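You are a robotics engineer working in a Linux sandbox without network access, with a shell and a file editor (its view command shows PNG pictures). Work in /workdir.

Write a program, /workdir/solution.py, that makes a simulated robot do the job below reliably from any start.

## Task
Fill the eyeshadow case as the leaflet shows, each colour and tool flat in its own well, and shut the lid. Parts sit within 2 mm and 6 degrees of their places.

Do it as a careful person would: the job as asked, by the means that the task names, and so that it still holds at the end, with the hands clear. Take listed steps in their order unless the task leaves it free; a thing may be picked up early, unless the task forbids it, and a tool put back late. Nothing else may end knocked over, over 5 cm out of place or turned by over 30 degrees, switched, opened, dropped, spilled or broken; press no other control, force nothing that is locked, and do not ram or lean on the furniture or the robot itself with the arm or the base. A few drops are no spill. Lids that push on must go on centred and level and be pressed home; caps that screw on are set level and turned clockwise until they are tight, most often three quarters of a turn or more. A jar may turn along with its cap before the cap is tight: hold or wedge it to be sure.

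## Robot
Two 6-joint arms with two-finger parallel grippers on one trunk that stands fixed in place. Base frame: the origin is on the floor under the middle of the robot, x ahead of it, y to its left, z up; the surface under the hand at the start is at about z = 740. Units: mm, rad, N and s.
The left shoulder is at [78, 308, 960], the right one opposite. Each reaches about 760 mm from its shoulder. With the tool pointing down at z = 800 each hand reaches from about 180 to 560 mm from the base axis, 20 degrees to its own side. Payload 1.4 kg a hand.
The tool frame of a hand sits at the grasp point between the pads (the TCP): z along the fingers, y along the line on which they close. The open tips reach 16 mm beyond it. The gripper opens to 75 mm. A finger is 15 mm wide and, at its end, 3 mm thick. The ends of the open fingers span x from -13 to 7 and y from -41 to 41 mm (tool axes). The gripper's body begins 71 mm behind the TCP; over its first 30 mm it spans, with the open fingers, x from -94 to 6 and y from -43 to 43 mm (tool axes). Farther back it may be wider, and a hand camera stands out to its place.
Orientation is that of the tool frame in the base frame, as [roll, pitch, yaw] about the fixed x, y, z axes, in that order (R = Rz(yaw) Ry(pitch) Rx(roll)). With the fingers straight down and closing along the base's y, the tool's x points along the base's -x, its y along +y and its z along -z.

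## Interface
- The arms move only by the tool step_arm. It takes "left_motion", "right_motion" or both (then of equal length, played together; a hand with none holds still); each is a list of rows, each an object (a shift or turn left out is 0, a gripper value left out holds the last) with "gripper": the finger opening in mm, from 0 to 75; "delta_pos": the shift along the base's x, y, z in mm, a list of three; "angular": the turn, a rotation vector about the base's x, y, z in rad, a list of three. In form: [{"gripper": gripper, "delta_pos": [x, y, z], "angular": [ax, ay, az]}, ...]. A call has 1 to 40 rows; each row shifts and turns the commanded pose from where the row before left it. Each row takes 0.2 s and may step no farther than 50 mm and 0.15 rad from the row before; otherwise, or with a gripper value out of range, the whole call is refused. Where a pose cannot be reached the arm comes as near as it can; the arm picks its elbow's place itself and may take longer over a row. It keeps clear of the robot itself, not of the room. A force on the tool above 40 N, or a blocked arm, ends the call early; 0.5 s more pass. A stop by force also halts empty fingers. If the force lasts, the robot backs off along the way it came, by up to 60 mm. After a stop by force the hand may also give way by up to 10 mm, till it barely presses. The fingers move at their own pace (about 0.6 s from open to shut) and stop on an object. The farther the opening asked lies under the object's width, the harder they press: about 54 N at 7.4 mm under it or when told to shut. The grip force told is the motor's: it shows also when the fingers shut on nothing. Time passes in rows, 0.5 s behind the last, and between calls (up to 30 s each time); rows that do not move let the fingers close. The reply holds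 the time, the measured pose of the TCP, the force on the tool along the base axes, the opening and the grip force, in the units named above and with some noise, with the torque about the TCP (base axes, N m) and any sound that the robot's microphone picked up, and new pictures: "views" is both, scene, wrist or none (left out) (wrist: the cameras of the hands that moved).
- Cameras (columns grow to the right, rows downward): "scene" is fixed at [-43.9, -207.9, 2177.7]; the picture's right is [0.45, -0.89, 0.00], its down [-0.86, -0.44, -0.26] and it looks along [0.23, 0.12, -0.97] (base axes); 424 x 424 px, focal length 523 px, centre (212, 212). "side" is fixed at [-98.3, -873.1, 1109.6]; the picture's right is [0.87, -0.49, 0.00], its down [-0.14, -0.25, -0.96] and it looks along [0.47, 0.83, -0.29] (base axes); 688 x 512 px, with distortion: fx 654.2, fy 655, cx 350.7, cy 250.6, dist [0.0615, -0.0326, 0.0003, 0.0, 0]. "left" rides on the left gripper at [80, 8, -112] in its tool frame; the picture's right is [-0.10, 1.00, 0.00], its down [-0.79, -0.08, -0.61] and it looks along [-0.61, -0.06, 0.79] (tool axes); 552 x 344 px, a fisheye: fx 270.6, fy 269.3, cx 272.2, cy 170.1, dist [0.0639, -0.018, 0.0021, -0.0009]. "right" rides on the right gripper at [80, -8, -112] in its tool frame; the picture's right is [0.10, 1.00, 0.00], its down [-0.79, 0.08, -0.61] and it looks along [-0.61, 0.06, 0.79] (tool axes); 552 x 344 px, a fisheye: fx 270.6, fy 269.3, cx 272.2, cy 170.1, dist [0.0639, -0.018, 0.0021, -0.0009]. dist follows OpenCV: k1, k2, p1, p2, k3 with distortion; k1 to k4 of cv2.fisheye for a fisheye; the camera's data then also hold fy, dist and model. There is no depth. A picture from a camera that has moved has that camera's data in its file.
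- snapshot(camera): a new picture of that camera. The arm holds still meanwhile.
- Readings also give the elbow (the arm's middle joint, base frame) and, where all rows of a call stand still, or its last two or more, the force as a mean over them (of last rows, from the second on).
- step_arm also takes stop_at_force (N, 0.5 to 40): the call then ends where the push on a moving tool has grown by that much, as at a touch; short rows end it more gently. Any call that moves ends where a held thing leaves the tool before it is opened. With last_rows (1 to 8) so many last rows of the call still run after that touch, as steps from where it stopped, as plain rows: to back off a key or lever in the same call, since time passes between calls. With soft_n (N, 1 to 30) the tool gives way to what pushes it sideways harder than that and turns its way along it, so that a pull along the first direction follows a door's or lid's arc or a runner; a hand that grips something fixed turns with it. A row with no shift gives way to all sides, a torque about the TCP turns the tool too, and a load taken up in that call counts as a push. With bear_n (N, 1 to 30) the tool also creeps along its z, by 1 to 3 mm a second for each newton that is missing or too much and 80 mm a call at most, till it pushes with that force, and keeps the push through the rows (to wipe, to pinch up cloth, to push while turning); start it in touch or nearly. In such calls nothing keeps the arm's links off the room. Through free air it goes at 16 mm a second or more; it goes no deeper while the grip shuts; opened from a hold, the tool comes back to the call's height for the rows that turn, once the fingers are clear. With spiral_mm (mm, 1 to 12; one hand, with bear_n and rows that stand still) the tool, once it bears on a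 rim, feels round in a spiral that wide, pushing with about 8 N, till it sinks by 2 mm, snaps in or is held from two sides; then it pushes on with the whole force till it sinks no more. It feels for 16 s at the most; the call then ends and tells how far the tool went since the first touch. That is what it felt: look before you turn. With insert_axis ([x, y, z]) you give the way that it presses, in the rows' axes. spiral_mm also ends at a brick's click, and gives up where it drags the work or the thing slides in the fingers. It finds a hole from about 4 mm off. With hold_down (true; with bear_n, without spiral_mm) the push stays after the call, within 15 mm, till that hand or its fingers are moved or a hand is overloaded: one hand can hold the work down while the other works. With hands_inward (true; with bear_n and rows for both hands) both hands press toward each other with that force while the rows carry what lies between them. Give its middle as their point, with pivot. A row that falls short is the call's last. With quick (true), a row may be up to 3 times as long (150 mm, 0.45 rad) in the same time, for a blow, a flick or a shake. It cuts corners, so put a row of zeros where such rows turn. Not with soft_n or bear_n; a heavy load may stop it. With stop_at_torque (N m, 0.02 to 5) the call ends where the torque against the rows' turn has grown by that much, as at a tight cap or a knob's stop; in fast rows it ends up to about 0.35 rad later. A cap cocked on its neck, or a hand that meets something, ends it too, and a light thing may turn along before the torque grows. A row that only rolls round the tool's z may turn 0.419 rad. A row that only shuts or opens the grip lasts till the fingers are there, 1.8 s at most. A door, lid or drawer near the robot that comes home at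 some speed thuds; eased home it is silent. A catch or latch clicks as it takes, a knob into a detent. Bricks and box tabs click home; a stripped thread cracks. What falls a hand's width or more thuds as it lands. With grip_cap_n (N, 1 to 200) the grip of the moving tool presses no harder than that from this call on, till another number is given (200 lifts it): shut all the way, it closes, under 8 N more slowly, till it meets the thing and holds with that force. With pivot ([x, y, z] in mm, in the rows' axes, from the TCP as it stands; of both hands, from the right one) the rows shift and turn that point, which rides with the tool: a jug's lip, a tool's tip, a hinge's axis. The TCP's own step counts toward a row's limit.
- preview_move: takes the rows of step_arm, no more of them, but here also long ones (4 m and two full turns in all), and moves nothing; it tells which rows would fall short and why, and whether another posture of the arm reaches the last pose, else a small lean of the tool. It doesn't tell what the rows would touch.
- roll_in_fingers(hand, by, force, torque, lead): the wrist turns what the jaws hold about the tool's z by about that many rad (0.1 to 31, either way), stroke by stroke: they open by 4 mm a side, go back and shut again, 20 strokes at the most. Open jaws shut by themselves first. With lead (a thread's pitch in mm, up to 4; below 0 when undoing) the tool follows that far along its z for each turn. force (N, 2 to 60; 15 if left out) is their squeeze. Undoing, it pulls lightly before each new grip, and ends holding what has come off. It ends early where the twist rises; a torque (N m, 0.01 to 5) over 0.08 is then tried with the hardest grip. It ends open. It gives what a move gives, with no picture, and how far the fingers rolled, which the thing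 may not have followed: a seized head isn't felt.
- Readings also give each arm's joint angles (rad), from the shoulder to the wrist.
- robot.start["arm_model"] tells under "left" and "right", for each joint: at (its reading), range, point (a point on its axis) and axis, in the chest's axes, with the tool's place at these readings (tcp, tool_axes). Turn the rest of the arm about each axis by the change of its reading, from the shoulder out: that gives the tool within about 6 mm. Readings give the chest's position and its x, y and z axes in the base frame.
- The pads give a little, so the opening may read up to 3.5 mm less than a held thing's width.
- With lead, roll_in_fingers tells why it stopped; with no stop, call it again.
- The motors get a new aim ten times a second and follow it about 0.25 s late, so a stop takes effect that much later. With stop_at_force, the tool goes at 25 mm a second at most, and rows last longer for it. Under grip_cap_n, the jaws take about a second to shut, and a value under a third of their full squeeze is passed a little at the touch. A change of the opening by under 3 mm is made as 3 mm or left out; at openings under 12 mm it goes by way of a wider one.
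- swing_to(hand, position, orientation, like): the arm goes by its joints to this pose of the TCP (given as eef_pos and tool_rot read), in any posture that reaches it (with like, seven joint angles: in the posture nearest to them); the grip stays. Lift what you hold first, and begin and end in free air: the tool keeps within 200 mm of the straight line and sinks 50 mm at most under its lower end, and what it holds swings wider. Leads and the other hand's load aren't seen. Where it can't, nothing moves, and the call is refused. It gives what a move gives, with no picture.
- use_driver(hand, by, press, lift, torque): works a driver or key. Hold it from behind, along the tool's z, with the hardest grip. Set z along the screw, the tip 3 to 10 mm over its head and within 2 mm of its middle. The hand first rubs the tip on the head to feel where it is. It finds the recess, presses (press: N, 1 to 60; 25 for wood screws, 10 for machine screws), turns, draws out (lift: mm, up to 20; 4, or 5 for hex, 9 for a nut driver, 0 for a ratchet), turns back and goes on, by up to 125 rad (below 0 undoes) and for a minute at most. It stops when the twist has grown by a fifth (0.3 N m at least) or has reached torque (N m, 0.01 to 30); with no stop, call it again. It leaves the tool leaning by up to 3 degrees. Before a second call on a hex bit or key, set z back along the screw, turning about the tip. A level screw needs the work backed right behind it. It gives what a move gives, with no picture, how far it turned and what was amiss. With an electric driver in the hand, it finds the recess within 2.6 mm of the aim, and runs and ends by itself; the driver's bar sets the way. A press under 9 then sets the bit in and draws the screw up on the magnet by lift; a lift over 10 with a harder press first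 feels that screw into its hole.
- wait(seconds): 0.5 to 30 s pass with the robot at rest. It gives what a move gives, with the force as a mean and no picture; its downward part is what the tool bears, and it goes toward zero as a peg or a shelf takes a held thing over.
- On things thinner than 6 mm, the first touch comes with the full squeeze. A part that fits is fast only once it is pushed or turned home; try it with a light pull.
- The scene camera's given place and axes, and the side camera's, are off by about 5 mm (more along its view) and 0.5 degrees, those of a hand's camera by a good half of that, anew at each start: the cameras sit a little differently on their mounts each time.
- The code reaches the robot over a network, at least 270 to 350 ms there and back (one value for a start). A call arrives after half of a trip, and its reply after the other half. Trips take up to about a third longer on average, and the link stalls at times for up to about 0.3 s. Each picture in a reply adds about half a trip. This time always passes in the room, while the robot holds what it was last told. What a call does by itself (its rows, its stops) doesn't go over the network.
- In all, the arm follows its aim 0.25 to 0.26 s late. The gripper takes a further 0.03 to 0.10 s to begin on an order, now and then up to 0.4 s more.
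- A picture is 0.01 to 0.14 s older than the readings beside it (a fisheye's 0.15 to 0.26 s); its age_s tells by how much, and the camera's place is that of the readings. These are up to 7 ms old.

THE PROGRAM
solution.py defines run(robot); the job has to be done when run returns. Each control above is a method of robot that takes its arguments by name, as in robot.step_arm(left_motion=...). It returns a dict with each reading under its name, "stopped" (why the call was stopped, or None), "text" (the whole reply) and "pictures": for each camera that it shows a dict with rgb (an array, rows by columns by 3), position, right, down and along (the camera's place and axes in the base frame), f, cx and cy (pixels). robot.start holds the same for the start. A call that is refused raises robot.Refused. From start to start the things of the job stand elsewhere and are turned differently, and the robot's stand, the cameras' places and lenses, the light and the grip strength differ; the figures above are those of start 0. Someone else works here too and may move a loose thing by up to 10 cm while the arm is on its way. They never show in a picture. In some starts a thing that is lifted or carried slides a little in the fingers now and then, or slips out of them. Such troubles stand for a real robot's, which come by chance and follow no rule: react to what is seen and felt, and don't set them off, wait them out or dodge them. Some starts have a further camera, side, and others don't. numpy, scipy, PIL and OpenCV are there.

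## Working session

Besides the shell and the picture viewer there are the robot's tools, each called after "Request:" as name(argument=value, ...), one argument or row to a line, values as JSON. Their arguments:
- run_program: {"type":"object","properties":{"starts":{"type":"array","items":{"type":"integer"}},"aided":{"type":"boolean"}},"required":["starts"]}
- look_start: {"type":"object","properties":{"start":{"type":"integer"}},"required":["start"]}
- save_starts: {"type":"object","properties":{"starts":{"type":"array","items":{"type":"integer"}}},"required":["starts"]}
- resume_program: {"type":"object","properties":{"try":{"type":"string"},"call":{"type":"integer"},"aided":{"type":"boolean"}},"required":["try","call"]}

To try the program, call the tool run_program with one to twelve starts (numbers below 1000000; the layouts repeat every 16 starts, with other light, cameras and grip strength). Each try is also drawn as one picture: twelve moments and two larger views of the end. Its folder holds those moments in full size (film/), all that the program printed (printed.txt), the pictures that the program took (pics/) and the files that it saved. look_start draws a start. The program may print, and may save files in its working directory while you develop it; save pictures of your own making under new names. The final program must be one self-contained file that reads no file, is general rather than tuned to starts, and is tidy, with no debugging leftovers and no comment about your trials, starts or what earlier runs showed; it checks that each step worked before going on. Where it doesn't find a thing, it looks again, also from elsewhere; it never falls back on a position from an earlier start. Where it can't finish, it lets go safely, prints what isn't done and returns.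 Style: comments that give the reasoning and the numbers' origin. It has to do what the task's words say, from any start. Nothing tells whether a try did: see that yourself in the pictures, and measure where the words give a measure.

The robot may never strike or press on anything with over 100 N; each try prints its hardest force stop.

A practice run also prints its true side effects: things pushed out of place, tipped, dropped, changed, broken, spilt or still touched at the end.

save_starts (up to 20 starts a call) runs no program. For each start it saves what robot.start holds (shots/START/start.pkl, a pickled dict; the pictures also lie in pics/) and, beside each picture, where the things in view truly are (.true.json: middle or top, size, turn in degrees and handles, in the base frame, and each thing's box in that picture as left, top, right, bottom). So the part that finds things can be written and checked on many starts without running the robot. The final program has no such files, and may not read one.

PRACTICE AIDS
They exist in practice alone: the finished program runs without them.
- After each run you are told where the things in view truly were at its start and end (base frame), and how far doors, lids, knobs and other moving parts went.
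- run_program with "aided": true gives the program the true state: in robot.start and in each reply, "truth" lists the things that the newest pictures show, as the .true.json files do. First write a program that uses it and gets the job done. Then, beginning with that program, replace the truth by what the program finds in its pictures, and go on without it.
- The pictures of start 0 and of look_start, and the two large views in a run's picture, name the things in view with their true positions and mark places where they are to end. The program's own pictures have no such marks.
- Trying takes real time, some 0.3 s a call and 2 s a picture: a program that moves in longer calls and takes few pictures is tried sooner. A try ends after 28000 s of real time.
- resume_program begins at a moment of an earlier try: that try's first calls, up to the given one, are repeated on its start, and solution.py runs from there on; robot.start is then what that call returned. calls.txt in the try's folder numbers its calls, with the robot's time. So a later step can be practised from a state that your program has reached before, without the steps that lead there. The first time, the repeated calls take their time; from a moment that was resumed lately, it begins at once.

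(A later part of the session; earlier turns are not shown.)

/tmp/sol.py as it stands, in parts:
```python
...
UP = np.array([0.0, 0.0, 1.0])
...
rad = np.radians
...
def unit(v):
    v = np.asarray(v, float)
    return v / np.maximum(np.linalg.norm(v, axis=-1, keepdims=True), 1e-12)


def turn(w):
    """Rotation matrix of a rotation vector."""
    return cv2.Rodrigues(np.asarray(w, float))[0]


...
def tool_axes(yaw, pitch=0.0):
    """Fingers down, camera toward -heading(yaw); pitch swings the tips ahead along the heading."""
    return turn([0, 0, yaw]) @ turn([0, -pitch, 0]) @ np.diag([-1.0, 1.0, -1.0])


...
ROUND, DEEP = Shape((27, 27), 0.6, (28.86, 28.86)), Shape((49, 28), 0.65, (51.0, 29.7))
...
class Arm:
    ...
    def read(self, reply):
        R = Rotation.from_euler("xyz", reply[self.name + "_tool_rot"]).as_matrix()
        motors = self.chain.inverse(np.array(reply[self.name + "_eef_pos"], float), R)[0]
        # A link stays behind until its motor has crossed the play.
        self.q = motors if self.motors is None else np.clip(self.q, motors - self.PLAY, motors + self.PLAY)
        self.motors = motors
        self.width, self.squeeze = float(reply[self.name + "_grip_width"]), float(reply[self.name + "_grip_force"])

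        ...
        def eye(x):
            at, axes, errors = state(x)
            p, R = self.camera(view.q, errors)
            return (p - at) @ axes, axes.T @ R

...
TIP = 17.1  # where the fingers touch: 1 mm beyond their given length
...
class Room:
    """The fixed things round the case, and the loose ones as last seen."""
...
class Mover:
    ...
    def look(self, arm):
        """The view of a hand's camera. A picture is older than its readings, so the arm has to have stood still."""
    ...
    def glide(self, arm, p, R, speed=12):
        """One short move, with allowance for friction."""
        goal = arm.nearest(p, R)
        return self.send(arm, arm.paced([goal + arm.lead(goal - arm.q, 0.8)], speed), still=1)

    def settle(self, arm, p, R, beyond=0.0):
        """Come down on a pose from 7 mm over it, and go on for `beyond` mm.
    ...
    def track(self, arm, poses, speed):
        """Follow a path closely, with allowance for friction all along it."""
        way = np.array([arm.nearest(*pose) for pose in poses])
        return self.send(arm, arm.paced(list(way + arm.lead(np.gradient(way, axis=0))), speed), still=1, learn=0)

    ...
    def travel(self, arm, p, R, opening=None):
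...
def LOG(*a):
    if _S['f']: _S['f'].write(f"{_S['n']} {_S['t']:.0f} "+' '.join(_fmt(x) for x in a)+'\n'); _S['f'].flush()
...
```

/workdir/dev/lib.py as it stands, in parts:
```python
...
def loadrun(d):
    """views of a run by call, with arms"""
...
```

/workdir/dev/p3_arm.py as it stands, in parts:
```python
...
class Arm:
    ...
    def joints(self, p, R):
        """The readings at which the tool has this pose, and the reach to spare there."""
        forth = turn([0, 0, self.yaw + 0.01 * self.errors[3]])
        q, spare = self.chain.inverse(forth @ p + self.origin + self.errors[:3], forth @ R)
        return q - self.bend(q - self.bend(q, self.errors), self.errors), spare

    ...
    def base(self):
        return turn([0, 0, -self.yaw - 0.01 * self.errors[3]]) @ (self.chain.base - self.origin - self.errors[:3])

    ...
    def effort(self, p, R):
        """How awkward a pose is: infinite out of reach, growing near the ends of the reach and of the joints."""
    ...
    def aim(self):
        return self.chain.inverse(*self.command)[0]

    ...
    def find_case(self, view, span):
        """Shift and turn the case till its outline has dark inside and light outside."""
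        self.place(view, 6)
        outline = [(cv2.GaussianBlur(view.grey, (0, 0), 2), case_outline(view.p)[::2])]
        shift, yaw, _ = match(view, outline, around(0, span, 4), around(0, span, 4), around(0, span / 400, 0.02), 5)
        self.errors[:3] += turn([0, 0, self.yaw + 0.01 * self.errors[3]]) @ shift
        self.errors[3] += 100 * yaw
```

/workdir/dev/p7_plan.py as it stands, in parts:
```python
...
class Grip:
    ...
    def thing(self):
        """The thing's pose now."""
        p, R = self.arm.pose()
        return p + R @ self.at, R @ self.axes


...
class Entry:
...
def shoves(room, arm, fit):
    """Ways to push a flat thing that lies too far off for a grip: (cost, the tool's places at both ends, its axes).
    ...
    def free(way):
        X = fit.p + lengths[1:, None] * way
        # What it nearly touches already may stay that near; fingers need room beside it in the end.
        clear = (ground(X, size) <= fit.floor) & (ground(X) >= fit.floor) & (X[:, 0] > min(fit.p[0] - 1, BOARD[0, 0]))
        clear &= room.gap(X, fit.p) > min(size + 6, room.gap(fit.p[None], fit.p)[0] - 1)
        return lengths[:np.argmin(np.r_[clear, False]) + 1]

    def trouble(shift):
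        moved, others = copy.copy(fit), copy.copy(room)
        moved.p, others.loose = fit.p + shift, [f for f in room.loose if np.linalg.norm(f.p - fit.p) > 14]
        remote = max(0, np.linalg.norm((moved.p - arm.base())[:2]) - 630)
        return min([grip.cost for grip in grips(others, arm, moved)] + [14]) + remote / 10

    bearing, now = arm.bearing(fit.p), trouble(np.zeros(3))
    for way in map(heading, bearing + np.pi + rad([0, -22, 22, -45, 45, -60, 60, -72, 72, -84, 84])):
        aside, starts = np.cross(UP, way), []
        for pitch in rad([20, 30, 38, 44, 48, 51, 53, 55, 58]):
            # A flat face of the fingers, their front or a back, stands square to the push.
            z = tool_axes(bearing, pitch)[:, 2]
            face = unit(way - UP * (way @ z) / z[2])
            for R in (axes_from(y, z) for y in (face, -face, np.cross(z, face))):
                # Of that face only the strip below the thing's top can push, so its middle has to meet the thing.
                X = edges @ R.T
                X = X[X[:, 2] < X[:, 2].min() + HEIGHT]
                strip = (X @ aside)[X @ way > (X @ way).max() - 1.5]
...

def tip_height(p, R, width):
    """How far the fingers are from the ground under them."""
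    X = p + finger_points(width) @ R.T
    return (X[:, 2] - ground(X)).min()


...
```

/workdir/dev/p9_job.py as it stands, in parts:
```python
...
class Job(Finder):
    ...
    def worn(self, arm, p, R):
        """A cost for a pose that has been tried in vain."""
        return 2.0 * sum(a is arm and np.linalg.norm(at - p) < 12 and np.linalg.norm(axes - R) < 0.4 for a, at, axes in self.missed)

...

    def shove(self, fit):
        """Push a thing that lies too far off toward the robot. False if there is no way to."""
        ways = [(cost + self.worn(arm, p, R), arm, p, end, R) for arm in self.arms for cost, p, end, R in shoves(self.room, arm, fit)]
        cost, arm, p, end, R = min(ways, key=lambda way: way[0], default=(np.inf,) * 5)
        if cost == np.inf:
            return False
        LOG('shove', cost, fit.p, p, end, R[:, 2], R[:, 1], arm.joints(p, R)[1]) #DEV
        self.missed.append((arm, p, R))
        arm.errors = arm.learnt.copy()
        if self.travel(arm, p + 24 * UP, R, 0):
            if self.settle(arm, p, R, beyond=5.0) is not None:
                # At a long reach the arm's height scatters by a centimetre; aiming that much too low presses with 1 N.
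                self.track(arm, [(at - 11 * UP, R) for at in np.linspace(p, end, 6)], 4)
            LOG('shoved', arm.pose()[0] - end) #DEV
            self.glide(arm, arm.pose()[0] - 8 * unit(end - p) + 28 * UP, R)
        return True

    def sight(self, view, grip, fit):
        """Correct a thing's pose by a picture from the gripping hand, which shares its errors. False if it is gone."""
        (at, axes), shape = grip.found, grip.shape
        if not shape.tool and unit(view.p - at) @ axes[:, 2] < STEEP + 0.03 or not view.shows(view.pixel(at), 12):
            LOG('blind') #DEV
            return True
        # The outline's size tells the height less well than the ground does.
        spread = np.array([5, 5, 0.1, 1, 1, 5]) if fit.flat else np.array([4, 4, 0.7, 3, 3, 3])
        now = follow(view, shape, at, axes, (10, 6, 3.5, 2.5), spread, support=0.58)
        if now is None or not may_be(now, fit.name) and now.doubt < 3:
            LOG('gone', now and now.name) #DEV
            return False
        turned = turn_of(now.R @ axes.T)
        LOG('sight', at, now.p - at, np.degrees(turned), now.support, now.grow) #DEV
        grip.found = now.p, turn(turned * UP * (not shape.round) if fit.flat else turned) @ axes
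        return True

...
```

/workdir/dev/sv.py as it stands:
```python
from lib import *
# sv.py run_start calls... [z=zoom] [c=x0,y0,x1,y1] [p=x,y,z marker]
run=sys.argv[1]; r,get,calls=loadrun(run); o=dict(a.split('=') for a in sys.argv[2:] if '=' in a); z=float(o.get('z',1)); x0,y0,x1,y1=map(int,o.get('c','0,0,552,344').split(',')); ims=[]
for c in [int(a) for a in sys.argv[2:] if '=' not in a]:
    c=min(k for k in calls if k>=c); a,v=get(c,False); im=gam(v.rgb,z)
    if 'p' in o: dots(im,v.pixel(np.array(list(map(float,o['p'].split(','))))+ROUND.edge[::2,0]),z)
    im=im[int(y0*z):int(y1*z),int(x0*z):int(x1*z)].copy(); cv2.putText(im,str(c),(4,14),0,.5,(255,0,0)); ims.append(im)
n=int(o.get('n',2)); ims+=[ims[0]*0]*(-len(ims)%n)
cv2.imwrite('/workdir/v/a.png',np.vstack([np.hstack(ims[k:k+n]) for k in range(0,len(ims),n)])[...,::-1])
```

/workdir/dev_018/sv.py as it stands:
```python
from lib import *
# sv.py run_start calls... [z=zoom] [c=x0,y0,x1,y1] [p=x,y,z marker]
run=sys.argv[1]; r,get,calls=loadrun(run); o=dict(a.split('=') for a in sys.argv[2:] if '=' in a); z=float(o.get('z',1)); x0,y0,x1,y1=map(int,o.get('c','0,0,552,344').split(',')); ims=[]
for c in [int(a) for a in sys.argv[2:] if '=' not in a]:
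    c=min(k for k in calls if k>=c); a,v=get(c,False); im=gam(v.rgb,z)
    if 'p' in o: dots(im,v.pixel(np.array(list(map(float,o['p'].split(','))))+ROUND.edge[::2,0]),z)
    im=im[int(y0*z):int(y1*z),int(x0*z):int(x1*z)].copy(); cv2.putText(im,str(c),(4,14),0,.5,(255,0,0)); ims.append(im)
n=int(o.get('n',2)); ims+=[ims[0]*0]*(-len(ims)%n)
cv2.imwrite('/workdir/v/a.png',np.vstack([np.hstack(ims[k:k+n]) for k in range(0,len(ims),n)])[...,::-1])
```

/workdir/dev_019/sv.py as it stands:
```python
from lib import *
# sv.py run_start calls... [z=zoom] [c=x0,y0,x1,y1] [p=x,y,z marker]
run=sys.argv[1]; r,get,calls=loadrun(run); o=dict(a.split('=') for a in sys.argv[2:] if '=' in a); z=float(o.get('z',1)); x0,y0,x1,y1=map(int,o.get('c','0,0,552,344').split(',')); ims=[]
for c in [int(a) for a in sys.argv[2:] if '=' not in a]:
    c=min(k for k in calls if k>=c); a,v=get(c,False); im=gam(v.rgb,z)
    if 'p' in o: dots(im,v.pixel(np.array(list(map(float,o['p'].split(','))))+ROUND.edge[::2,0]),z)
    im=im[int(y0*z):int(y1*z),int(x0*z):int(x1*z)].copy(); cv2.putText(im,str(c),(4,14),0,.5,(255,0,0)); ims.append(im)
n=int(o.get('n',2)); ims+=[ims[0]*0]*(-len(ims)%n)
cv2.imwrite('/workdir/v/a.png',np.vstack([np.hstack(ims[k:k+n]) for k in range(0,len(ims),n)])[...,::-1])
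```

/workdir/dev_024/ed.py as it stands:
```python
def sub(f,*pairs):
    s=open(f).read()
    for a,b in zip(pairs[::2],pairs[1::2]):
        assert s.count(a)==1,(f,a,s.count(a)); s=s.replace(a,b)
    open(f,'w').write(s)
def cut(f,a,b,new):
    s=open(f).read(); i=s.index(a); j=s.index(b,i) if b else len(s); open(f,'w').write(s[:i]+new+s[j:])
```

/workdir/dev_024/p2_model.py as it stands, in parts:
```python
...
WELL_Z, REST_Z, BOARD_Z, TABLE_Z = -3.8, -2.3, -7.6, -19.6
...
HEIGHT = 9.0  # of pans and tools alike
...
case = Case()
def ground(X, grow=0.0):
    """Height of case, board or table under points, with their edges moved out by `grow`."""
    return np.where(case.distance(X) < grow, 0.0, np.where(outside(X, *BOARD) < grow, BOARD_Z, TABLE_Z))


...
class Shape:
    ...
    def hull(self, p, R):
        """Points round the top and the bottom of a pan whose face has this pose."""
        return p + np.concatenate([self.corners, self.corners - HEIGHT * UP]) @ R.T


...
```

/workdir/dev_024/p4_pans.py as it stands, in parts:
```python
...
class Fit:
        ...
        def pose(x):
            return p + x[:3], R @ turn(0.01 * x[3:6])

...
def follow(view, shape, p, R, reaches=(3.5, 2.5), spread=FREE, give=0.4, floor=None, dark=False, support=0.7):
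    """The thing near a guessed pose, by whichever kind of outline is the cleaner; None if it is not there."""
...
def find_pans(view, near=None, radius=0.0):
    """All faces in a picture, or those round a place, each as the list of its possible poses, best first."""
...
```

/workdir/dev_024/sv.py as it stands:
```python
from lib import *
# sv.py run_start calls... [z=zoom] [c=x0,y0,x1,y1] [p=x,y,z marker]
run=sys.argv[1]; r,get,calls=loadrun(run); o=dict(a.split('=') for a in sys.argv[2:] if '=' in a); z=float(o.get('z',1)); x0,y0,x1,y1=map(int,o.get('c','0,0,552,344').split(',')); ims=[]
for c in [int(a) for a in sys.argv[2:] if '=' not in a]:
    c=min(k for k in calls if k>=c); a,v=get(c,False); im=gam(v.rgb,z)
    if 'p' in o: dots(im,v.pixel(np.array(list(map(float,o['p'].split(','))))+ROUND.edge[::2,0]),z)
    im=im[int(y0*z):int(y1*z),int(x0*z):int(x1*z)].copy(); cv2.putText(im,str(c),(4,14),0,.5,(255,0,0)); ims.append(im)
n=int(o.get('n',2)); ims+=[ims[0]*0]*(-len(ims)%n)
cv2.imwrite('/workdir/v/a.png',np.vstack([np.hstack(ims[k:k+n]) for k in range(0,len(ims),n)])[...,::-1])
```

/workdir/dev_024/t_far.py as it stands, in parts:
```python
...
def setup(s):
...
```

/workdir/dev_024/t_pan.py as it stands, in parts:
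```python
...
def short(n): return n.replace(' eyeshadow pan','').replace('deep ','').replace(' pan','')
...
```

```bash
cd /workdir/dev && python3 sv.py 026_start106 55 57 59 62 z=2.2 c=130,90,420,300 n=2
```

```text
(no output)
```

View /workdir/v/a.png

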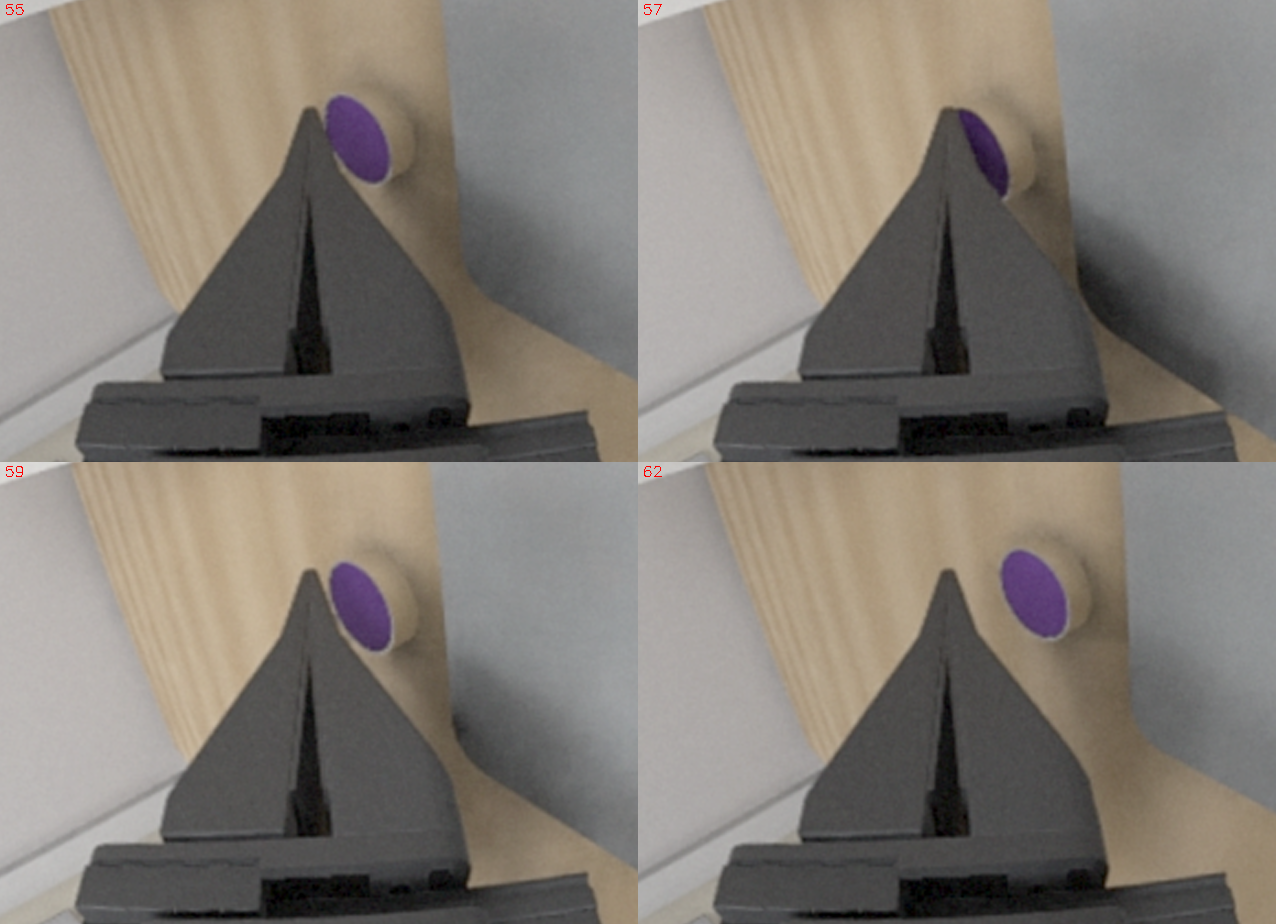

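```bash
cd /workdir/dev && cat > /tmp/t.py <<'EOF'
from lib import *
for run,cs in (('026_start106',(54,55,57,59,60,62)),('025_start106',(33,34,36,37,39,40,41,42,44,45))):
  r,get,calls=loadrun(run)
  for c in cs:
    if c not in calls: continue
    a,v=get(c); p,R=a.pose(); tip=p+TIP*R[:,2]
    out=[]
    for sz in (0.1,8):
        f=follow(v,ROUND,np.array([253,315,-10.6]),np.eye(3),(20,10,6,3.5,2.5),np.array([8,8,sz,1,1,5]),support=0.4)
        out.append(f and (f.p.round(1),round(f.grow,2),round(f.support,2),'tip-pan',(tip-f.p).round(1)))
    print(run,c,'tip',tip.round(1),out)
EOF
python3 -c "exec(open('/tmp/t.py').read())"; cat p4_pans.py
```

```text
026_start106 55 tip [270.4 305.6  -5.6] [(array([259.8, 310.4, -10.6]), np.float64(-0.37), np.float64(1.0), 'tip-pan', array([10.6, -4.7,  5. ])), (array([260.5, 310.8, -11.1]), np.float64(-0.31), np.float64(1.0), 'tip-pan', array([ 9.9, -5.2,  5.5]))]
026_start106 57 tip [279.  305.  -14.9] [None, None]
026_start106 59 tip [265.1 306.1  -6.8] [None, None]
026_start106 60 tip [265.2 306.1  -6.6] [None, None]
026_start106 62 tip [269.9 305.9   4.1] [(array([255. , 311.4, -10.6]), np.float64(-0.4), np.float64(1.0), 'tip-pan', array([14.9, -5.5, 14.7])), (array([256.4, 312.3, -11.7]), np.float64(-0.25), np.float64(1.0), 'tip-pan', array([13.5, -6.4, 15.8]))]
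025_start106 34 tip [274.1 308.7   8.1] [(array([258.9, 311.6, -10.6]), np.float64(-0.43), np.float64(1.0), 'tip-pan', array([15.2, -2.9, 18.7])), (array([259.9, 312.2, -11.5]), np.float64(-0.32), np.float64(1.0), 'tip-pan', array([14.2, -3.5, 19.5]))]
025_start106 37 tip [280.3 304.8 -14.9] [None, None]
025_start106 41 tip [268.9 305.    7.9] [(array([252.9, 311.3, -10.6]), np.float64(-0.6), np.float64(1.0), 'tip-pan', array([16. , -6.3, 18.5])), (array([255.8, 313.2, -13. ]), np.float64(-0.28), np.float64(1.0), 'tip-pan', array([13.1, -8.3, 20.8]))]
025_start106 42 tip [268.9 305.    8. ] [(array([252.9, 311.3, -10.6]), np.float64(-0.58), np.float64(1.0), 'tip-pan', array([16. , -6.4, 18.6])), (array([255.7, 313.2, -12.9]), np.float64(-0.27), np.float64(1.0), 'tip-pan', array([13.2, -8.3, 20.8]))]
025_start106 45 tip [271.7 304.9  12.4] [(array([260.7, 312. , -10.6]), np.float64(-0.34), np.float64(1.0), 'tip-pan', array([11. , -7.1, 23. ])), None]


# ---------------------------------------------------------------- finding pans

# Brightness, and two colour differences that count double: the metal round the powder has every brightness.
OPPONENT = np.array([[1, 1, 1], [3, -3, 0], [1.7, 1.7, -3.4]], np.float32).T / 3


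def board_colour(view):
    """The grey board's colour in this picture, against which all others are taken; None if it is not in sight."""
    x, y = np.meshgrid(np.arange(-100, 215, 12.0), np.arange(-330, 335, 12.0))
    X = np.stack([x.ravel(), y.ravel(), np.full(x.size, BOARD_Z)], 1)
    X = X[(np.abs(case.local(X)[:, 1]) > CASE[1] + 12) | (case.local(X)[:, 0] < -CASE[0] - 8)]
    uv = view.pixel(X)
    seen = view.shows(uv, 8) & (unit(X - view.p)[:, 2] < -0.4)
    return np.median(view.sample(view.rgb, uv[seen]), axis=0) if seen.sum() > 20 else None


def patches(view):
    """Outlines of evenly coloured, convex patches that could be a pan's face."""
    smooth = cv2.GaussianBlur(np.sqrt(view.rgb + 8), (0, 0), 1.0) @ OPPONENT
    slope = np.sqrt((cv2.Sobel(smooth, -1, 1, 0) ** 2 + cv2.Sobel(smooth, -1, 0, 1) ** 2).sum(2))
    found = []
    for level in np.percentile(slope, 35) * np.array([9, 5.5, 3.6, 2.6, 2.0]):
        even = cv2.morphologyEx(((slope < level) & (view.hidden == 0)).astype(np.uint8), cv2.MORPH_OPEN, np.ones((3, 3)))
        _, labels, stats, middles = cv2.connectedComponentsWithStats(even, connectivity=4)
        spots = view.on_level(middles, BOARD_Z)
        mm = np.linalg.norm(spots - view.p, axis=1) / view.f[0]
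        area = stats[:, 4] * mm ** 2
        for k in np.nonzero((stats[:, 4] > 25) & (area > 60) & (area < 2000) & (mm < 2))[0]:
            x, y, w, h, count = stats[k]
            hull = cv2.convexHull(np.argwhere(labels[y:y + h, x:x + w] == k)[:, ::-1].astype(np.int32))[:, 0] + [x, y]
            if count > 0.85 * cv2.contourArea(hull) and all(np.linalg.norm(middles[k] - m) > 2.5 for m, _ in found):
                found.append((middles[k], hull.astype(float)))
    return [hull for _, hull in found]


def widened(uv, pixels):
    ring = pixels * np.array([heading(a)[:2] for a in np.arange(12) * np.pi / 6])
    return cv2.convexHull((uv[:, None] + ring).reshape(-1, 2).astype(np.float32))[:, 0]


def poses_of(view, uv, shape):
    """The poses in which a face of this shape has the outline's middle and second moments."""
    rays = view.ray(uv)
    axis = unit(rays.mean(0))
    right = unit(np.cross(view.R[:, 1], axis))
    frame = np.c_[right, np.cross(axis, right), axis]
    flat = 1000 * rays @ frame[:, :2] / (rays @ axis)[:, None]
    m = cv2.moments(flat.astype(np.float32))
    middle = np.array([m["m10"], m["m01"]]) / m["m00"]
    sizes, axes = np.linalg.eigh(np.array([[m["mu20"], m["mu11"]], [m["mu11"], m["mu02"]]]) / m["m00"])
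    root = axes * np.sqrt(np.maximum(sizes, 1e-3)) @ axes.T
    # Stretched to equal moments a rectangle is a square, whose sides show its turn.
    angle = rad(cv2.minAreaRect(((flat - middle) @ np.linalg.inv(root)).astype(np.float32))[2])
    for spin in (0.0,) if shape.round else (angle, angle + np.pi / 2):
        A = root @ turn([0, 0, spin])[:2, :2] / shape.moments
        _, s, vt = np.linalg.svd(A)
        for sign in (-1, 1):
            long, short = (frame @ np.vstack([A / s[0], sign * np.sqrt(1 - (s[1] / s[0]) ** 2) * vt[1]])).T
            yield view.p + frame @ np.r_[middle, 1000] / s[0], np.c_[long, -short, np.cross(short, long)]


class Sight:
    """Where a face's outline runs in one picture: going outward, the first clear step away from its colour.

    Blur moves that step inward by some 0.2 mm, more or less so with colour and lens: `grow` is this likely error.
    """
    grow = -0.2
    sway = 1.2  # pixels by which the whole picture may be off against a later one

    def __init__(self, view, shape, p, R, reach):
        self.view, self.edge = view, shape.edge
        inner = view.pixel(p + np.concatenate([shape.edge[::2, 0] * 0.3, shape.edge[:, 0] * 0.62]) @ R.T)
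        inner = view.sample(view.rgb, inner[view.shows(inner, 1)])
        uv, n = across(view, placed(self.edge, p, R))
        seen = view.shows(uv - n * reach, 2) & view.shows(uv + n * 2, 2)
        self.index, self.uv, self.n = np.zeros(0, int), uv[:0], n[:0]
        self.shown, self.colour, self.rim = seen.mean(), np.ones(3), 0.0
        if len(inner) < 12 or seen.sum() < 8:
            return
        self.colour = np.median(inner, axis=0)
        s, rgb = profiles(view, view.rgb, uv[seen], n[seen], reach)
        change = ndi.gaussian_filter1d((rgb - self.colour) @ OPPONENT, 2.0, axis=1)
        offset, good = self.steps(s, change)
        self.index, self.uv, self.n = np.nonzero(seen)[0][good], (uv[seen] + n[seen] * offset[:, None])[good], n[seen][good]
        if good.any():
            self.rim = np.median(np.where(np.abs(s - offset[:, None]) < 1.2, change[..., 0], -np.inf).max(1)[good])

    def steps(self, s, change):
        slope = 4 * np.gradient(np.linalg.norm(change, axis=2), axis=1)
        least = np.maximum(0.4 * slope.max(1, keepdims=True), 2.5)
        top = (slope >= least) & (slope >= np.roll(slope, -1, 1)) & (slope >= np.roll(slope, 1, 1))
        first = top[:, 2:].argmax(1) + 2
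        offset, height = peaks(s, np.where(np.arange(len(s)) <= first[:, None] + 1, slope, 0))
        return offset, height >= least[:, 0]

    def misfit(self, p, R, grow, shift=0.0):
        edge = self.edge[self.index]
        return ((self.view.pixel(p + (edge[:, 0] + grow * edge[:, 2]) @ R.T) + shift - self.uv) * self.n).sum(1)


class RimSight(Sight):
    """Against the dark case, the outer edge of the bright rim is the plainer one: the steepest fall in brightness."""
    grow = 0.6

    def steps(self, s, change):
        offset, fall = peaks(s, -4 * np.gradient(change[..., 0], axis=1))
        return offset, fall > 4


class ToolSight(Sight):
    """Where a handle's outline runs in one picture: the steepest fall of its tinge."""
    grow = 0.0

    def __init__(self, view, shape, p, R, reach):
        self.view, self.edge = view, shape.outline((view.p - p) @ R)
        uv, n = across(view, placed(self.edge, p, R))
        seen = view.shows(uv - n * 2, 2) & view.shows(uv + n * 2, 2)
        s, tinge = profiles(view, shape.tinge(view), uv, n, reach)
        offset, fall = peaks(s, -4 * ndi.gaussian_filter1d(tinge, 2.5, axis=1, order=1))
        good = seen & (fall > 0.05)
        self.index, self.uv, self.n, self.shown = np.nonzero(good)[0], (uv + n * offset[:, None])[good], n[good], seen.mean()


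class Fit:
    """The pose of a face that best explains some sights, held near (p, R) within `spread` (mm and 0.01 rad).

    Each outline may be too large or small by `give` mm.
    """

    def __init__(self, shape, sights, p, R, spread, floor=None, give=0.3, steady=False):
        count = len(sights)

        def pose(x):
            return p + x[:3], R @ turn(0.01 * x[3:6])

        def misfit(x):
            at, axes = pose(x)
            shifts = np.r_[x[6 + count:], 0, 0].reshape(-1, 2)
            out = [s.misfit(at, axes, s.grow + grow, shift) for s, grow, shift in zip(sights, x[6:], shifts)]
            if floor is not None:
                out.append(np.full(25, 0.2 * (shape.hull(at, axes)[:, 2].min() - floor)))
            return np.concatenate(out)

        spread = np.r_[spread, np.full(count, give), np.repeat([0.4 if steady else s.sway for s in sights[:-1]], 2)]
        if shape.tool:
            spread[3] = 0.01  # a turn about its own axis does not show
        x = solve(misfit, np.zeros(len(spread)), spread, 0.7, 0.5, rounds=3)
        self.shape, self.sights, (self.p, self.R), self.grow = shape, sights, pose(x), sights[-1].grow + x[5 + count]
        r = misfit(x)
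        found = sum(len(s.index) for s in sights)
        shown = sum(s.shown * len(s.edge) for s in sights)
        self.support = (np.abs(r[:found]) < (1.2 if shape.tool else 0.7)).sum() / max(shown, 1)
        self.cost = 0.5 * np.log1p((r / 0.5) ** 2).sum() + 0.8 * (shown - found) + ((x / spread) ** 2).sum()
        self.tilt = np.arccos(np.clip(self.R[2, 2], -1, 1))


FREE = np.array([30, 30, 30, 50, 50, 50])
FLAT = np.array([30, 30, 1.0, 1.0, 1.0, 50])


def levelled(R):
    return turn([0, 0, np.arctan2(R[1, 0], R[0, 0])])


def rest(shape, sights, p, R):
    """The likeliest way in which a pan near this pose rests: flat on a surface, or leaning with its foot on one."""
    eye, fits = sights[-1].view.p, []
    for floor in (TABLE_Z, BOARD_Z, 0.0, WELL_Z, WELL_Z + HEIGHT) + (REST_Z,) * shape.tool:
        for axes, spread in ((levelled(R), FLAT), (R, FREE)):
            flat = spread is FLAT
            rise = -shape.hull(np.zeros(3), axes)[:, 2].min()
            scale = (floor + rise - eye[2]) / (p[2] - eye[2])
            at = eye + (p - eye) * scale
            hull = shape.hull(at, axes)
            foot = at if flat else hull[hull[:, 2].argmin()]
            surface = 0.0 if floor > BOARD_Z else floor
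            borne = outside(at, *RESTS) < 0 if floor == REST_Z else ground(foot, -4) <= surface <= ground(foot, 4)
            if borne and floor in (0.0, WELL_Z) and (flat or floor == WELL_Z):
                borne = case.sinks(hull if flat else foot) == (floor == WELL_Z)
            if abs(scale - 1) > 0.17 or not borne or (flat and R[2, 2] < 0.9):
                continue
            fit = Fit(shape, sights, at, axes, spread, None if flat else floor)
            hull = shape.hull(fit.p, fit.R)
            # Nothing reaches into the board, and a pan can only lean where there is an edge to lean on.
            fit.cost += max(0, (np.minimum(ground(hull, -2), BOARD_Z) - hull[:, 2]).max() - 1.5) ** 2
            # It seldom lies on top of others, or on the board among the rests.
            fit.cost += 6 * (floor > 0) + 4 * (shape.tool and floor == BOARD_Z and outside(at, *RESTS) < 0)
            if not flat:
                propped = floor > BOARD_Z or (ground(hull, 3).max() > floor and fit.tilt > 0.2)
                fit.cost += 3 if propped or fit.tilt > 1.35 else 9
            fit.floor, fit.flat = floor, flat
            fits.append(fit)
    return min(fits, key=lambda f: f.cost, default=None)


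def unlike(colour, other, dim=0.0):
    """How much two colours differ. Shade changes the hue little, the brightness much, the more so by `dim`."""
    colour, other = np.maximum(colour, 0.01), np.maximum(other, 0.01)
    shade = np.log(colour.sum() / other.sum())
    hue = np.log((colour / np.exp(shade) + 0.2) / (other + 0.2))
    return np.hypot(np.linalg.norm(hue) / 0.05, (shade + 0.2 * dim) / (0.16 + 0.08 * dim))


def misfits(shape, colour, dim=0.0):
    """How badly each name fits a colour."""
    names = {**{n: c for n, c in COLOUR.items() if SHAPE[n] is shape}, **OTHERS}
    return {name: unlike(colour, known, dim) for name, known in names.items()}


def surroundings(fit):
    """The colour just beyond a face, on the sides where the pan's own wall does not show."""
    view, edge = fit.sights[-1].view, placed(fit.shape.edge, fit.p, fit.R)
    uv = view.pixel(edge[:, 0] + 3.5 * edge[:, 2])
    uv = uv[view.shows(uv, 2) & ((unit(view.p - edge[:, 0]) * edge[:, 2]).sum(1) < 0.12)]
    return np.median(view.sample(view.rgb, uv), axis=0) / view.board if len(uv) > 4 else np.ones(3)


def named(fit):
    """Give a fit its name, and a doubt that is 1 to 3 for a good sight from near."""
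    sight = fit.sights[-1]
    fit.doubt = 8 * (1 - fit.support) + np.linalg.norm(fit.p - sight.view.p) / 200
    if fit.shape.tool:
        fit.name = next(name for name in TOOLS if TOOLS[name] is fit.shape)
        return fit
    colour, beyond, on_case = sight.colour / sight.view.board, surroundings(fit), case.distance(fit.p) < 0
    contrast = unlike(colour, beyond)
    # Where the board round it lies in the hand's shadow, so does the pan.
    if ground(fit.p, -20) == ground(fit.p, 25) == BOARD_Z:
        colour = colour / np.clip(beyond.mean() / 0.95, 0.7, 1)
    fit.misfits = misfits(fit.shape, colour, max(fit.tilt, 1.0 * on_case))
    fit.name, misfit = min(fit.misfits.items(), key=lambda item: item[1])
    # Only its bright rim tells the black pan from a well, whose floor looks like the case however that shines.
    if fit.name in ("black", "well") or on_case and contrast < 2:
        rimmed = sight.rim > 0.08 * sight.view.board.mean() and fit.grow < sight.grow + 0.9
        fit.name = "black" if rimmed and fit.name in ("black", "well") else "well"
    # A patch in the colour of what is round it is more often wood grain or a label than a pan.
    fit.doubt += misfit + 2.5 * max(0, 1 - contrast)
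    return fit


def may_be(fit, name):
    """Whether a face could have this colour. In shadow or aslant, white, grey and bare metal look much alike."""
    if named(fit).name in (name, "well") or name == "black":
        return fit.name == name
    if fit.tilt > 0.4 and {fit.name, name} < {*NEUTRAL, "metal"}:
        return True
    return fit.misfits[name] < min(fit.misfits.values()) + 1.8


def follow(view, shape, p, R, reaches=(3.5, 2.5), spread=FREE, give=0.4, floor=None, dark=False, support=0.7):
    """The thing near a guessed pose, by whichever kind of outline is the cleaner; None if it is not there."""
    fits = []
    dark = dark or case.distance(view.on_level(view.pixel(p), 0.0)) < 10
    for kind in (ToolSight,) if shape.tool else (Sight, RimSight) if dark else (Sight,):
        at, axes = p, R
        for reach in reaches:
            fit = Fit(shape, [kind(view, shape, at, axes, reach)], p, R, spread, floor, give)
            at, axes = fit.p, fit.R
            if fit.support < 0.4:
                break
        fits += [fit] * int(fit.support > support)
    return min(fits, key=lambda fit: fit.cost, default=None)


def distinct(fits):
    """Of some poses of one thing, best first, those that truly differ."""
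    fits = sorted(fits, key=lambda f: f.cost / len(f.shape.edge))
    return [f for k, f in enumerate(fits) if f.shape is fits[0].shape and all(f.R[:, 2] @ g.R[:, 2] < 0.99 for g in fits[:k])]


def find_pans(view, near=None, radius=0.0):
    """All faces in a picture, or those round a place, each as the list of its possible poses, best first."""
    found = []
    for uv in patches(view):
        spot = view.on_level(uv.mean(0), BOARD_Z)
        away = np.linalg.norm(spot - view.p)
        if near is not None and np.linalg.norm((spot - near)[:2]) > radius + 20 or view.p[2] < 0.3 * away:
            continue
        fits = []
        colour = np.median(view.sample(view.rgb, (uv + uv.mean(0)) / 2), axis=0) / view.board
        for shape in (ROUND, DEEP):
            if min(min(misfits(shape, colour, dim).values()) for dim in (0, 1.2)) > 6:
                continue
            # A patch ends two to four pixels inside its edge, the farther the stronger the contrast.
            for p, R in (pose for pixels in (2.2, 3.7) for pose in poses_of(view, widened(uv, pixels), shape)):
                if any(f.shape is shape and f.support > 0.9 and f.R[:, 2] @ R[:, 2] > 0.96 for f in fits):
                    continue
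                if abs(np.linalg.norm(p - view.p) / away - 1) < 0.3 and R[2, 2] > -0.3 and unit(view.p - p) @ R[:, 2] > 0.22:
                    fit = follow(view, shape, p, R, give=0.01)
                    fit = fit and fit.sights[0].shown > 0.6 and rest(shape, fit.sights, fit.p, fit.R)
                    if fit and fit.support > 0.7 and fit.R[2, 2] > -0.25 and unit(view.p - fit.p) @ fit.R[:, 2] > 0.22:
                        fits.append(named(fit))
        fits = distinct(f for f in fits if f.name != "well" and f.doubt < 8)
        found += [fits] * bool(fits)
    found.sort(key=lambda fits: fits[0].cost)
    return [f for k, f in enumerate(found) if all(np.linalg.norm(f[0].p - g[0].p) > 9 for g in found[:k])]


def find_tools(view):
    """The tools in a picture: streaks of a handle's tinge and size, with something that stands out beyond one end."""
    found = []
    for shape in TOOLS.values():
        tinge = cv2.morphologyEx(shape.tinge(view), cv2.MORPH_CLOSE, np.ones((5, 5)))
        fits = []
        for level in (0.42, 0.58, 0.74):
            _, labels, stats, _ = cv2.connectedComponentsWithStats(((tinge > level) & (view.hidden == 0)).astype(np.uint8))
            for k in np.nonzero((stats[:, 4] > 150) & (stats[:, 4] < 6000))[0]:
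                X = view.on_level(np.argwhere(labels == k)[:, ::-1], 0.0)
                along = np.linalg.svd(X - X.mean(0), full_matrices=False)[2][0]
                low, high = np.percentile(X @ along, [1, 99])
                scale = np.ptp(shape.stations) / (high - low + 1)
                if not 0.8 < scale < 1.25 or not 1.2 < (X @ np.cross(UP, along)).std() < 4.5:
                    continue
                middle = X.mean(0) + along * ((low + high) / 2 - X.mean(0) @ along)
                middle = view.p + (middle - view.p) * min(scale, 1.15)
                ways = []
                for way in (along, -along):
                    p = middle - way * shape.stations[[0, -1]].mean()
                    beyond = p + np.arange(26, 35, 2.0)[:, None, None] * way + np.array([[0], [-7], [7]]) * np.cross(UP, way)
                    shade = np.log(np.maximum(view.sample(view.rgb, view.pixel(beyond)), 0) / view.board + 0.2)
                    ways.append((np.linalg.norm((shade[:, 1:] - shade[:, :1]) @ OPPONENT, axis=2).min(1).mean(), p, way))
                (butt, _, _), (tip, p, way) = sorted(ways, key=lambda w: w[0])
                fit = follow(view, shape, p + UP * HEIGHT / 2, np.c_[way, np.cross(UP, way), UP], (5, 3, 2.5), FREE * [1, 1, 1, 1, 0.1, 1], 0.2)
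                fit = fit and fit.sights[0].shown > 0.93 and rest(shape, fit.sights, fit.p, fit.R)
                if fit and fit.support > 0.7 and tip > 0.1:
                    fits.append(named(fit))
                    fit.doubt += 4 * butt / tip
        found += [[min(fits, key=lambda f: f.doubt)]] if fits else []
    return found
```

```bash
cd /workdir/dev && cat > /tmp/e.py <<'EOF'
from ed import *
cut('p9_job.py','    def shove(self, fit):','    def sight(self, view','''    def shove(self, fit):
        """Push a thing that lies too far off toward the robot. False if there is no way to."""
        for arm in self.arms:
            arm.errors = arm.learnt.copy()
        for _ in range(3):
            ways = [(cost + self.worn(arm, p, R), arm, p, end, R) for arm in self.arms for cost, p, end, R in shoves(self.room, arm, fit)]
            cost, arm, p, end, R = min(ways, key=lambda way: way[0], default=(np.inf,) * 5)
            if cost == np.inf:
                return False
            LOG('shove', cost, fit.p, p, end, R[:, 2], R[:, 1], arm.joints(p, R)[1]) #DEV
            if not self.travel(arm, p + 24 * UP, R, 0):
                continue
            # At full stretch the arm is up to a centimetre off, and may turn out to be short. The picture tells.
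            now = follow(self.look(arm), fit.shape, fit.p, fit.R, (18, 10, 6, 3.5, 2.5), np.array([8, 8, 0.1, 1, 1, 5]), support=0.58)
            LOG('shove sight', now and (now.p - fit.p, now.grow, now.support)) #DEV
            if now:
                arm.shift(now.p - fit.p)
            if arm.effort(p, R) < np.inf:
                break
        self.missed.append((arm, p, R))
        if self.settle(arm, p, R, beyond=5.0) is not None:
            # The height scatters as much there; an aim that is so much too low presses with only 1 N.
            self.track(arm, [(at - 11 * UP, R) for at in np.linspace(p, end, 6)], 4)
        LOG('shoved', arm.pose()[0] - end) #DEV
        self.glide(arm, arm.pose()[0] - 8 * unit(end - p) + 28 * UP, R)
        return True

''')
sub('p3_arm.py','''        self.errors[:3] += turn([0, 0, self.yaw + 0.01 * self.errors[3]]) @ shift
        self.errors[3] += 100 * yaw''','''        self.shift(shift)
        self.errors[3] += 100 * yaw

    def shift(self, by):
        """Allow for the camera's seeing things off by so much from where they are."""
        self.errors[:3] += turn([0, 0, self.yaw + 0.01 * self.errors[3]]) @ by''')
cut('p7_plan.py','        for pitch in rad([20, 30, 38, 44, 48, 51, 53, 55, 58]):','def tip_height','''        for pitch in rad([20, 30, 38, 44, 48, 51, 53, 55, 57, 59, 61]):
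            # A flat face of the fingers, their front or a back, stands square to the push.
            z = tool_axes(bearing, pitch)[:, 2]
            face = unit(way - UP * (way @ z) / z[2])
            for R in (axes_from(y, z) for y in (face, -face, np.cross(z, face))):
                # Of that face only the strip below the thing's top can push. Its middle has to meet the thing, or
                # rather a point nearer to the hand, lest the thing get away round the tips.
                X = edges @ R.T
                X = X[X[:, 2] < X[:, 2].min() + HEIGHT]
                strip = (X @ aside)[X @ way > (X @ way).max() - 1.5]
                p = fit.p - way * (size + 5 + (X @ way).max()) - aside * ((strip.min() + strip.max()) / 2 - 2 * z @ aside)
                p[2] = fit.floor - X[:, 2].min()
                # A face that overhangs by much more than 45 degrees is apt to ride over the thing.
                cost = arm.effort(p, R) + 0.2 * max(0, 16 - np.ptp(strip)) + 25 * max(0, -0.7 - face[2])
                starts += [(cost, p, R)] * int(cost < np.inf and tip_height(p, R, 0) > -0.5)
        gains = [(trouble(length * way) - now + 0.02 * length, length) for length in free(way)[:1:-2] if starts]
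        for gain, length in sorted(gains)[:2]:
            for cost, p, R in starts if gain < -1 else ():
                # The finger starts 5 mm off the thing, and ends some 4 mm behind its aim.
                end = p + (length + 9) * way
                if tip_height(end, R, 0) > -0.5:
                    crowding = max(room.crowding(at, R, 0, fit.p, low=True) for at in np.linspace(p, end, 4))
                    yield gain + cost + crowding + 0.3 * arm.effort(end, R), p, end, R


''')
sub('p4_pans.py','''            # Nothing reaches into the board, and a pan can only lean where there is an edge to lean on.
            fit.cost += max(0, (np.minimum(ground(hull, -2), BOARD_Z) - hull[:, 2]).max() - 1.5) ** 2
''','''            # Nothing reaches into the board, though what lies against its edge may seem to by the arm's error.
            fit.cost += max(0, (np.minimum(ground(hull, -9 if flat else -2), BOARD_Z) - hull[:, 2]).max() - 1.5) ** 2
''','''            if not flat:
                propped =''','''            # A pan can only lean where there is an edge to lean on.
            if not flat:
                propped =''')
EOF
python3 -c "exec(open('/tmp/e.py').read())"; cat ed.py; grep -n "def ground" -A12 p2_model.py
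cat > /tmp/t.py <<'EOF'
from t_far import *
for lay,name,run,at in ((10,'purple','029_start106',(253,315)),(2,'yellow','029_start2',(320,250)),(13,'grey','029_start13',(280,257))):
    j,F=setup(lay); f=F[name]; f.p=np.r_[at,-10.6]
    r,get,calls=loadrun(run); a,_=get(calls[-1]); j.room=Room(r['leaflet'],[a.base()]*1+[a.base()+[0,-600,0]]); case.p,case.R=np.zeros(3),np.eye(3)
    for sh in (0,7,11):
        a.errors=a.learnt.copy(); a.shift(np.array([sh,-sh/2,0])); t=time.time()
        W=sorted(shoves(j.room,a,f),key=lambda w:w[0]); print(lay,'shift',sh,len(W),round(time.time()-t,1))
        for c,p,end,R in W[:4]: print('  ',round(c,1),p,end-p,'pitch',round(np.degrees(np.arccos(-R[2,2]))),R[:,1],round(a.joints(p,R)[1],1))
r,get,calls=loadrun('029_start13')
for c in calls:
    if c>36 and c<112:
        a,v=get(c); F=[f[0] for f in find_pans(v,np.array([225,280,0.]),40)]
        if F: print(c,[(f.name,f.p.round(),f.floor,round(f.grow,2),round(f.cost)) for f in F])
EOF
python3 -c "exec(open('/tmp/t.py').read())"
```

```text
def sub(f,*pairs):
    s=open(f).read()
    for a,b in zip(pairs[::2],pairs[1::2]):
        assert s.count(a)==1,(f,a,s.count(a)); s=s.replace(a,b)
    open(f,'w').write(s)
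def cut(f,a,b,new):
    s=open(f).read(); i=s.index(a); j=s.index(b,i) if b else len(s); open(f,'w').write(s[:i]+new+s[j:])
48:def ground(X, grow=0.0):
49-    """Height of case, board or table under points, with their edges moved out by `grow`."""
50-    return np.where(case.distance(X) < grow, 0.0, np.where(outside(X, *BOARD) < grow, BOARD_Z, TABLE_Z))
51-
52-
53-def rim_outline(half):
54-    """A circle or a rectangle with these half sizes, but for its corners."""
55-    if half[0] == half[1]:
56-        out = np.array([heading(a) for a in np.arange(48) * np.pi / 24])
57-        return np.stack([out * half[0], np.cross(UP, out), out], 1)
58-    sides = []
59-    for axis in (0, 1):
60-        for sign in (-1, 1):
10 shift 0 7 3.5
   3.3 [254.91 292.16  -5.61] [-15.41  87.66   0.  ] pitch 57 [0.53 0.44 0.72] 3.1
   3.8 [254.91 292.16  -5.61] [-13.68  77.81   0.  ] pitch 57 [0.53 0.44 0.72] 3.1
   inf [274.96 319.09  -6.05] [-27.16 -20.45   0.  ] pitch 55 [-0.56 -0.42 -0.71] 4.0
   inf [256.09 292.19  -5.93] [-15.41  87.66   0.  ] pitch 59 [0.51 0.47 0.72] 5.9
10 shift 7 0 1.8
10 shift 11 0 1.8
2 shift 0 236 10.5
   -8.1 [341.28 242.72  -6.66] [-78.68   7.08   0.  ] pitch 51 [-0.63  0.06 -0.78] 6.8
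   -8.0 [341.28 242.72  -6.66] [-68.72   6.18   0.  ] pitch 51 [-0.63  0.06 -0.78] 6.8
   -6.1 [341.98 242.29  -7.07] [-78.68   7.08   0.  ] pitch 53 [-0.6   0.05 -0.8 ] 10.3
   -6.0 [341.98 242.29  -7.07] [-68.72   6.18   0.  ] pitch 53 [-0.6   0.05 -0.8 ] 10.3
2 shift 7 115 10.0
   -5.2 [341.95 242.2   -7.07] [-88.61   8.34   0.  ] pitch 53 [-0.6   0.06 -0.8 ] 3.1
   -5.0 [341.95 242.2   -7.07] [-78.65   7.4    0.  ] pitch 53 [-0.6   0.06 -0.8 ] 3.1
   -1.6 [343.55 241.31  -7.5 ] [-88.61   8.34   0.  ] pitch 55 [-0.57  0.05 -0.82] 5.5
   -1.4 [343.55 241.31  -7.5 ] [-78.65   7.4    0.  ] pitch 55 [-0.57  0.05 -0.82] 5.5
2 shift 11 77 9.5
   inf [344.3  240.81  -7.94] [-88.59   8.54   0.  ] pitch 57 [-0.54  0.05 -0.84] 4.1
   inf [345.61 254.38  -7.94] [-88.59   8.54   0.  ] pitch 57 [ 0.54 -0.05  0.84] 4.1
   inf [345.99 239.9   -8.39] [-88.59   8.54   0.  ] pitch 59 [-0.51  0.05 -0.86] 5.6
   inf [347.44 254.95  -8.39] [-88.59   8.54   0.  ] pitch 59 [ 0.51 -0.05  0.86] 5.6
13 shift 0 80 9.2
   -2.1 [277.39 234.08  -4.99] [-1.77 88.98  0.  ] pitch 53 [0.64 0.3  0.7 ] 3.8
   -1.7 [277.39 234.08  -4.99] [-1.57 78.98  0.  ] pitch 53 [0.64 0.3  0.7 ] 3.8
   0.2 [278.04 234.11  -5.29] [-1.77 88.98  0.  ] pitch 55 [0.62 0.33 0.71] 7.8
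   0.6 [278.04 234.11  -5.29] [-1.57 78.98  0.  ] pitch 55 [0.62 0.33 0.71] 7.8
13 shift 7 10 5.0
   inf [285.62 235.51  -5.58] [-20.07  86.71   0.  ] pitch 61 [0.52 0.64 0.56] 2.9
   inf [285.62 235.51  -5.58] [-17.81  76.97   0.  ] pitch 61 [0.52 0.64 0.56] 2.9
   inf [296.66 271.69  -5.58] [-46.78 -43.67   0.  ] pitch 61 [-0.07  0.82 -0.56] 2.9
   inf [296.66 271.69  -5.58] [-54.09 -50.5    0.  ] pitch 61 [-0.07  0.82 -0.56] 2.9
13 shift 11 0 3.6
38 [('yellow', array([180., 306.,   1.]), -7.6, np.float64(-0.22), 2), ('grey', array([225., 276., -11.]), -19.6, np.float64(-0.21), 10)]
40 [('yellow', array([182., 310.,   1.]), -7.6, np.float64(-0.22), 3), ('grey', array([226., 282., -11.]), -19.6, np.float64(-0.23), 18)]
43 [('yellow', array([185., 302.,   1.]), -7.6, np.float64(-0.23), 4), ('grey', array([231., 272., -11.]), -19.6, np.float64(-0.21), 16)]
45 [('yellow', array([181., 308.,   1.]), -7.6, np.float64(-0.22), 4), ('grey', array([226., 279., -11.]), -19.6, np.float64(-0.22), 15)]
47 [('yellow', array([179., 305.,   1.]), -7.6, np.float64(-0.23), 3)]
49 [('yellow', array([181., 309.,   1.]), -7.6, np.float64(-0.23), 4), ('grey', array([226., 280., -11.]), -19.6, np.float64(-0.25), 12)]
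51 [('yellow', array([185., 302.,   1.]), -7.6, np.float64(-0.25), 2)]
53 [('yellow', array([183., 304.,   1.]), -7.6, np.float64(-0.22), 2), ('grey', array([229., 274., -11.]), -19.6, np.float64(-0.13), 11)]
55 [('grey', array([226., 277., -11.]), -19.6, np.float64(-0.29), 16)]
65 [('yellow', array([185., 302.,   1.]), -7.6, np.float64(-0.24), 2)]
67 [('yellow', array([182., 308.,   1.]), -7.6, np.float64(-0.22), 11), ('grey', array([227., 279., -11.]), -19.6, np.float64(-0.24), 12)]
69 [('yellow', array([181., 306.,   1.]), -7.6, np.float64(-0.22), 4), ('grey', array([226., 276., -11.]), -19.6, np.float64(-0.23), 14)]
71 [('grey', array([228., 270., -11.]), -19.6, np.float64(-0.23), 15)]
75 [('yellow', array([180., 305.,   1.]), -7.6, np.float64(-0.22), 5), ('grey', array([226., 275., -11.]), -19.6, np.float64(-0.23), 13)]
77 [('yellow', array([183., 304.,   1.]), -7.6, np.float64(-0.23), 2), ('grey', array([228., 273., -11.]), -19.6, np.float64(-0.13), 20)]
80 [('yellow', array([182., 310.,   1.]), -7.6, np.float64(-0.22), 2), ('grey', array([227., 281., -11.]), -19.6, np.float64(-0.24), 18)]
82 [('yellow', array([186., 303.,   1.]), -7.6, np.float64(-0.32), 8)]
93 [('yellow', array([173., 306.,   5.]), -7.6, np.float64(-0.22), 6)]
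95 [('yellow', array([180., 303.,   1.]), -7.6, np.float64(-0.23), 2), ('grey', array([225., 273., -11.]), -19.6, np.float64(-0.2), 11)]
97 [('yellow', array([186., 302.,   1.]), -7.6, np.float64(-0.23), 3), ('grey', array([227., 274.,  -4.]), -19.6, np.float64(-0.22), 24)]
100 [('yellow', array([180., 309.,   6.]), -7.6, np.float64(-0.22), 5), ('grey', array([224., 279.,  -6.]), -19.6, np.float64(-0.21), 18)]
102 [('yellow', array([176., 306.,   1.]), -7.6, np.float64(-0.22), 10)]
104 [('yellow', array([182., 309.,   1.]), -7.6, np.float64(-0.22), 9), ('grey', array([226., 280., -11.]), -19.6, np.float64(-0.22), 17)]
106 [('yellow', array([185., 303.,   1.]), -7.6, np.float64(-0.24), 3), ('grey', array([231., 273., -11.]), -19.6, np.float64(-0.21), 17)]
108 [('yellow', array([184., 303.,   1.]), -7.6, np.float64(-0.24), 1)]
110 [('yellow', array([182., 308.,   1.]), -7.6, np.float64(-0.22), 3), ('grey', array([227., 279., -11.]), -19.6, np.float64(-0.2), 13)]
```

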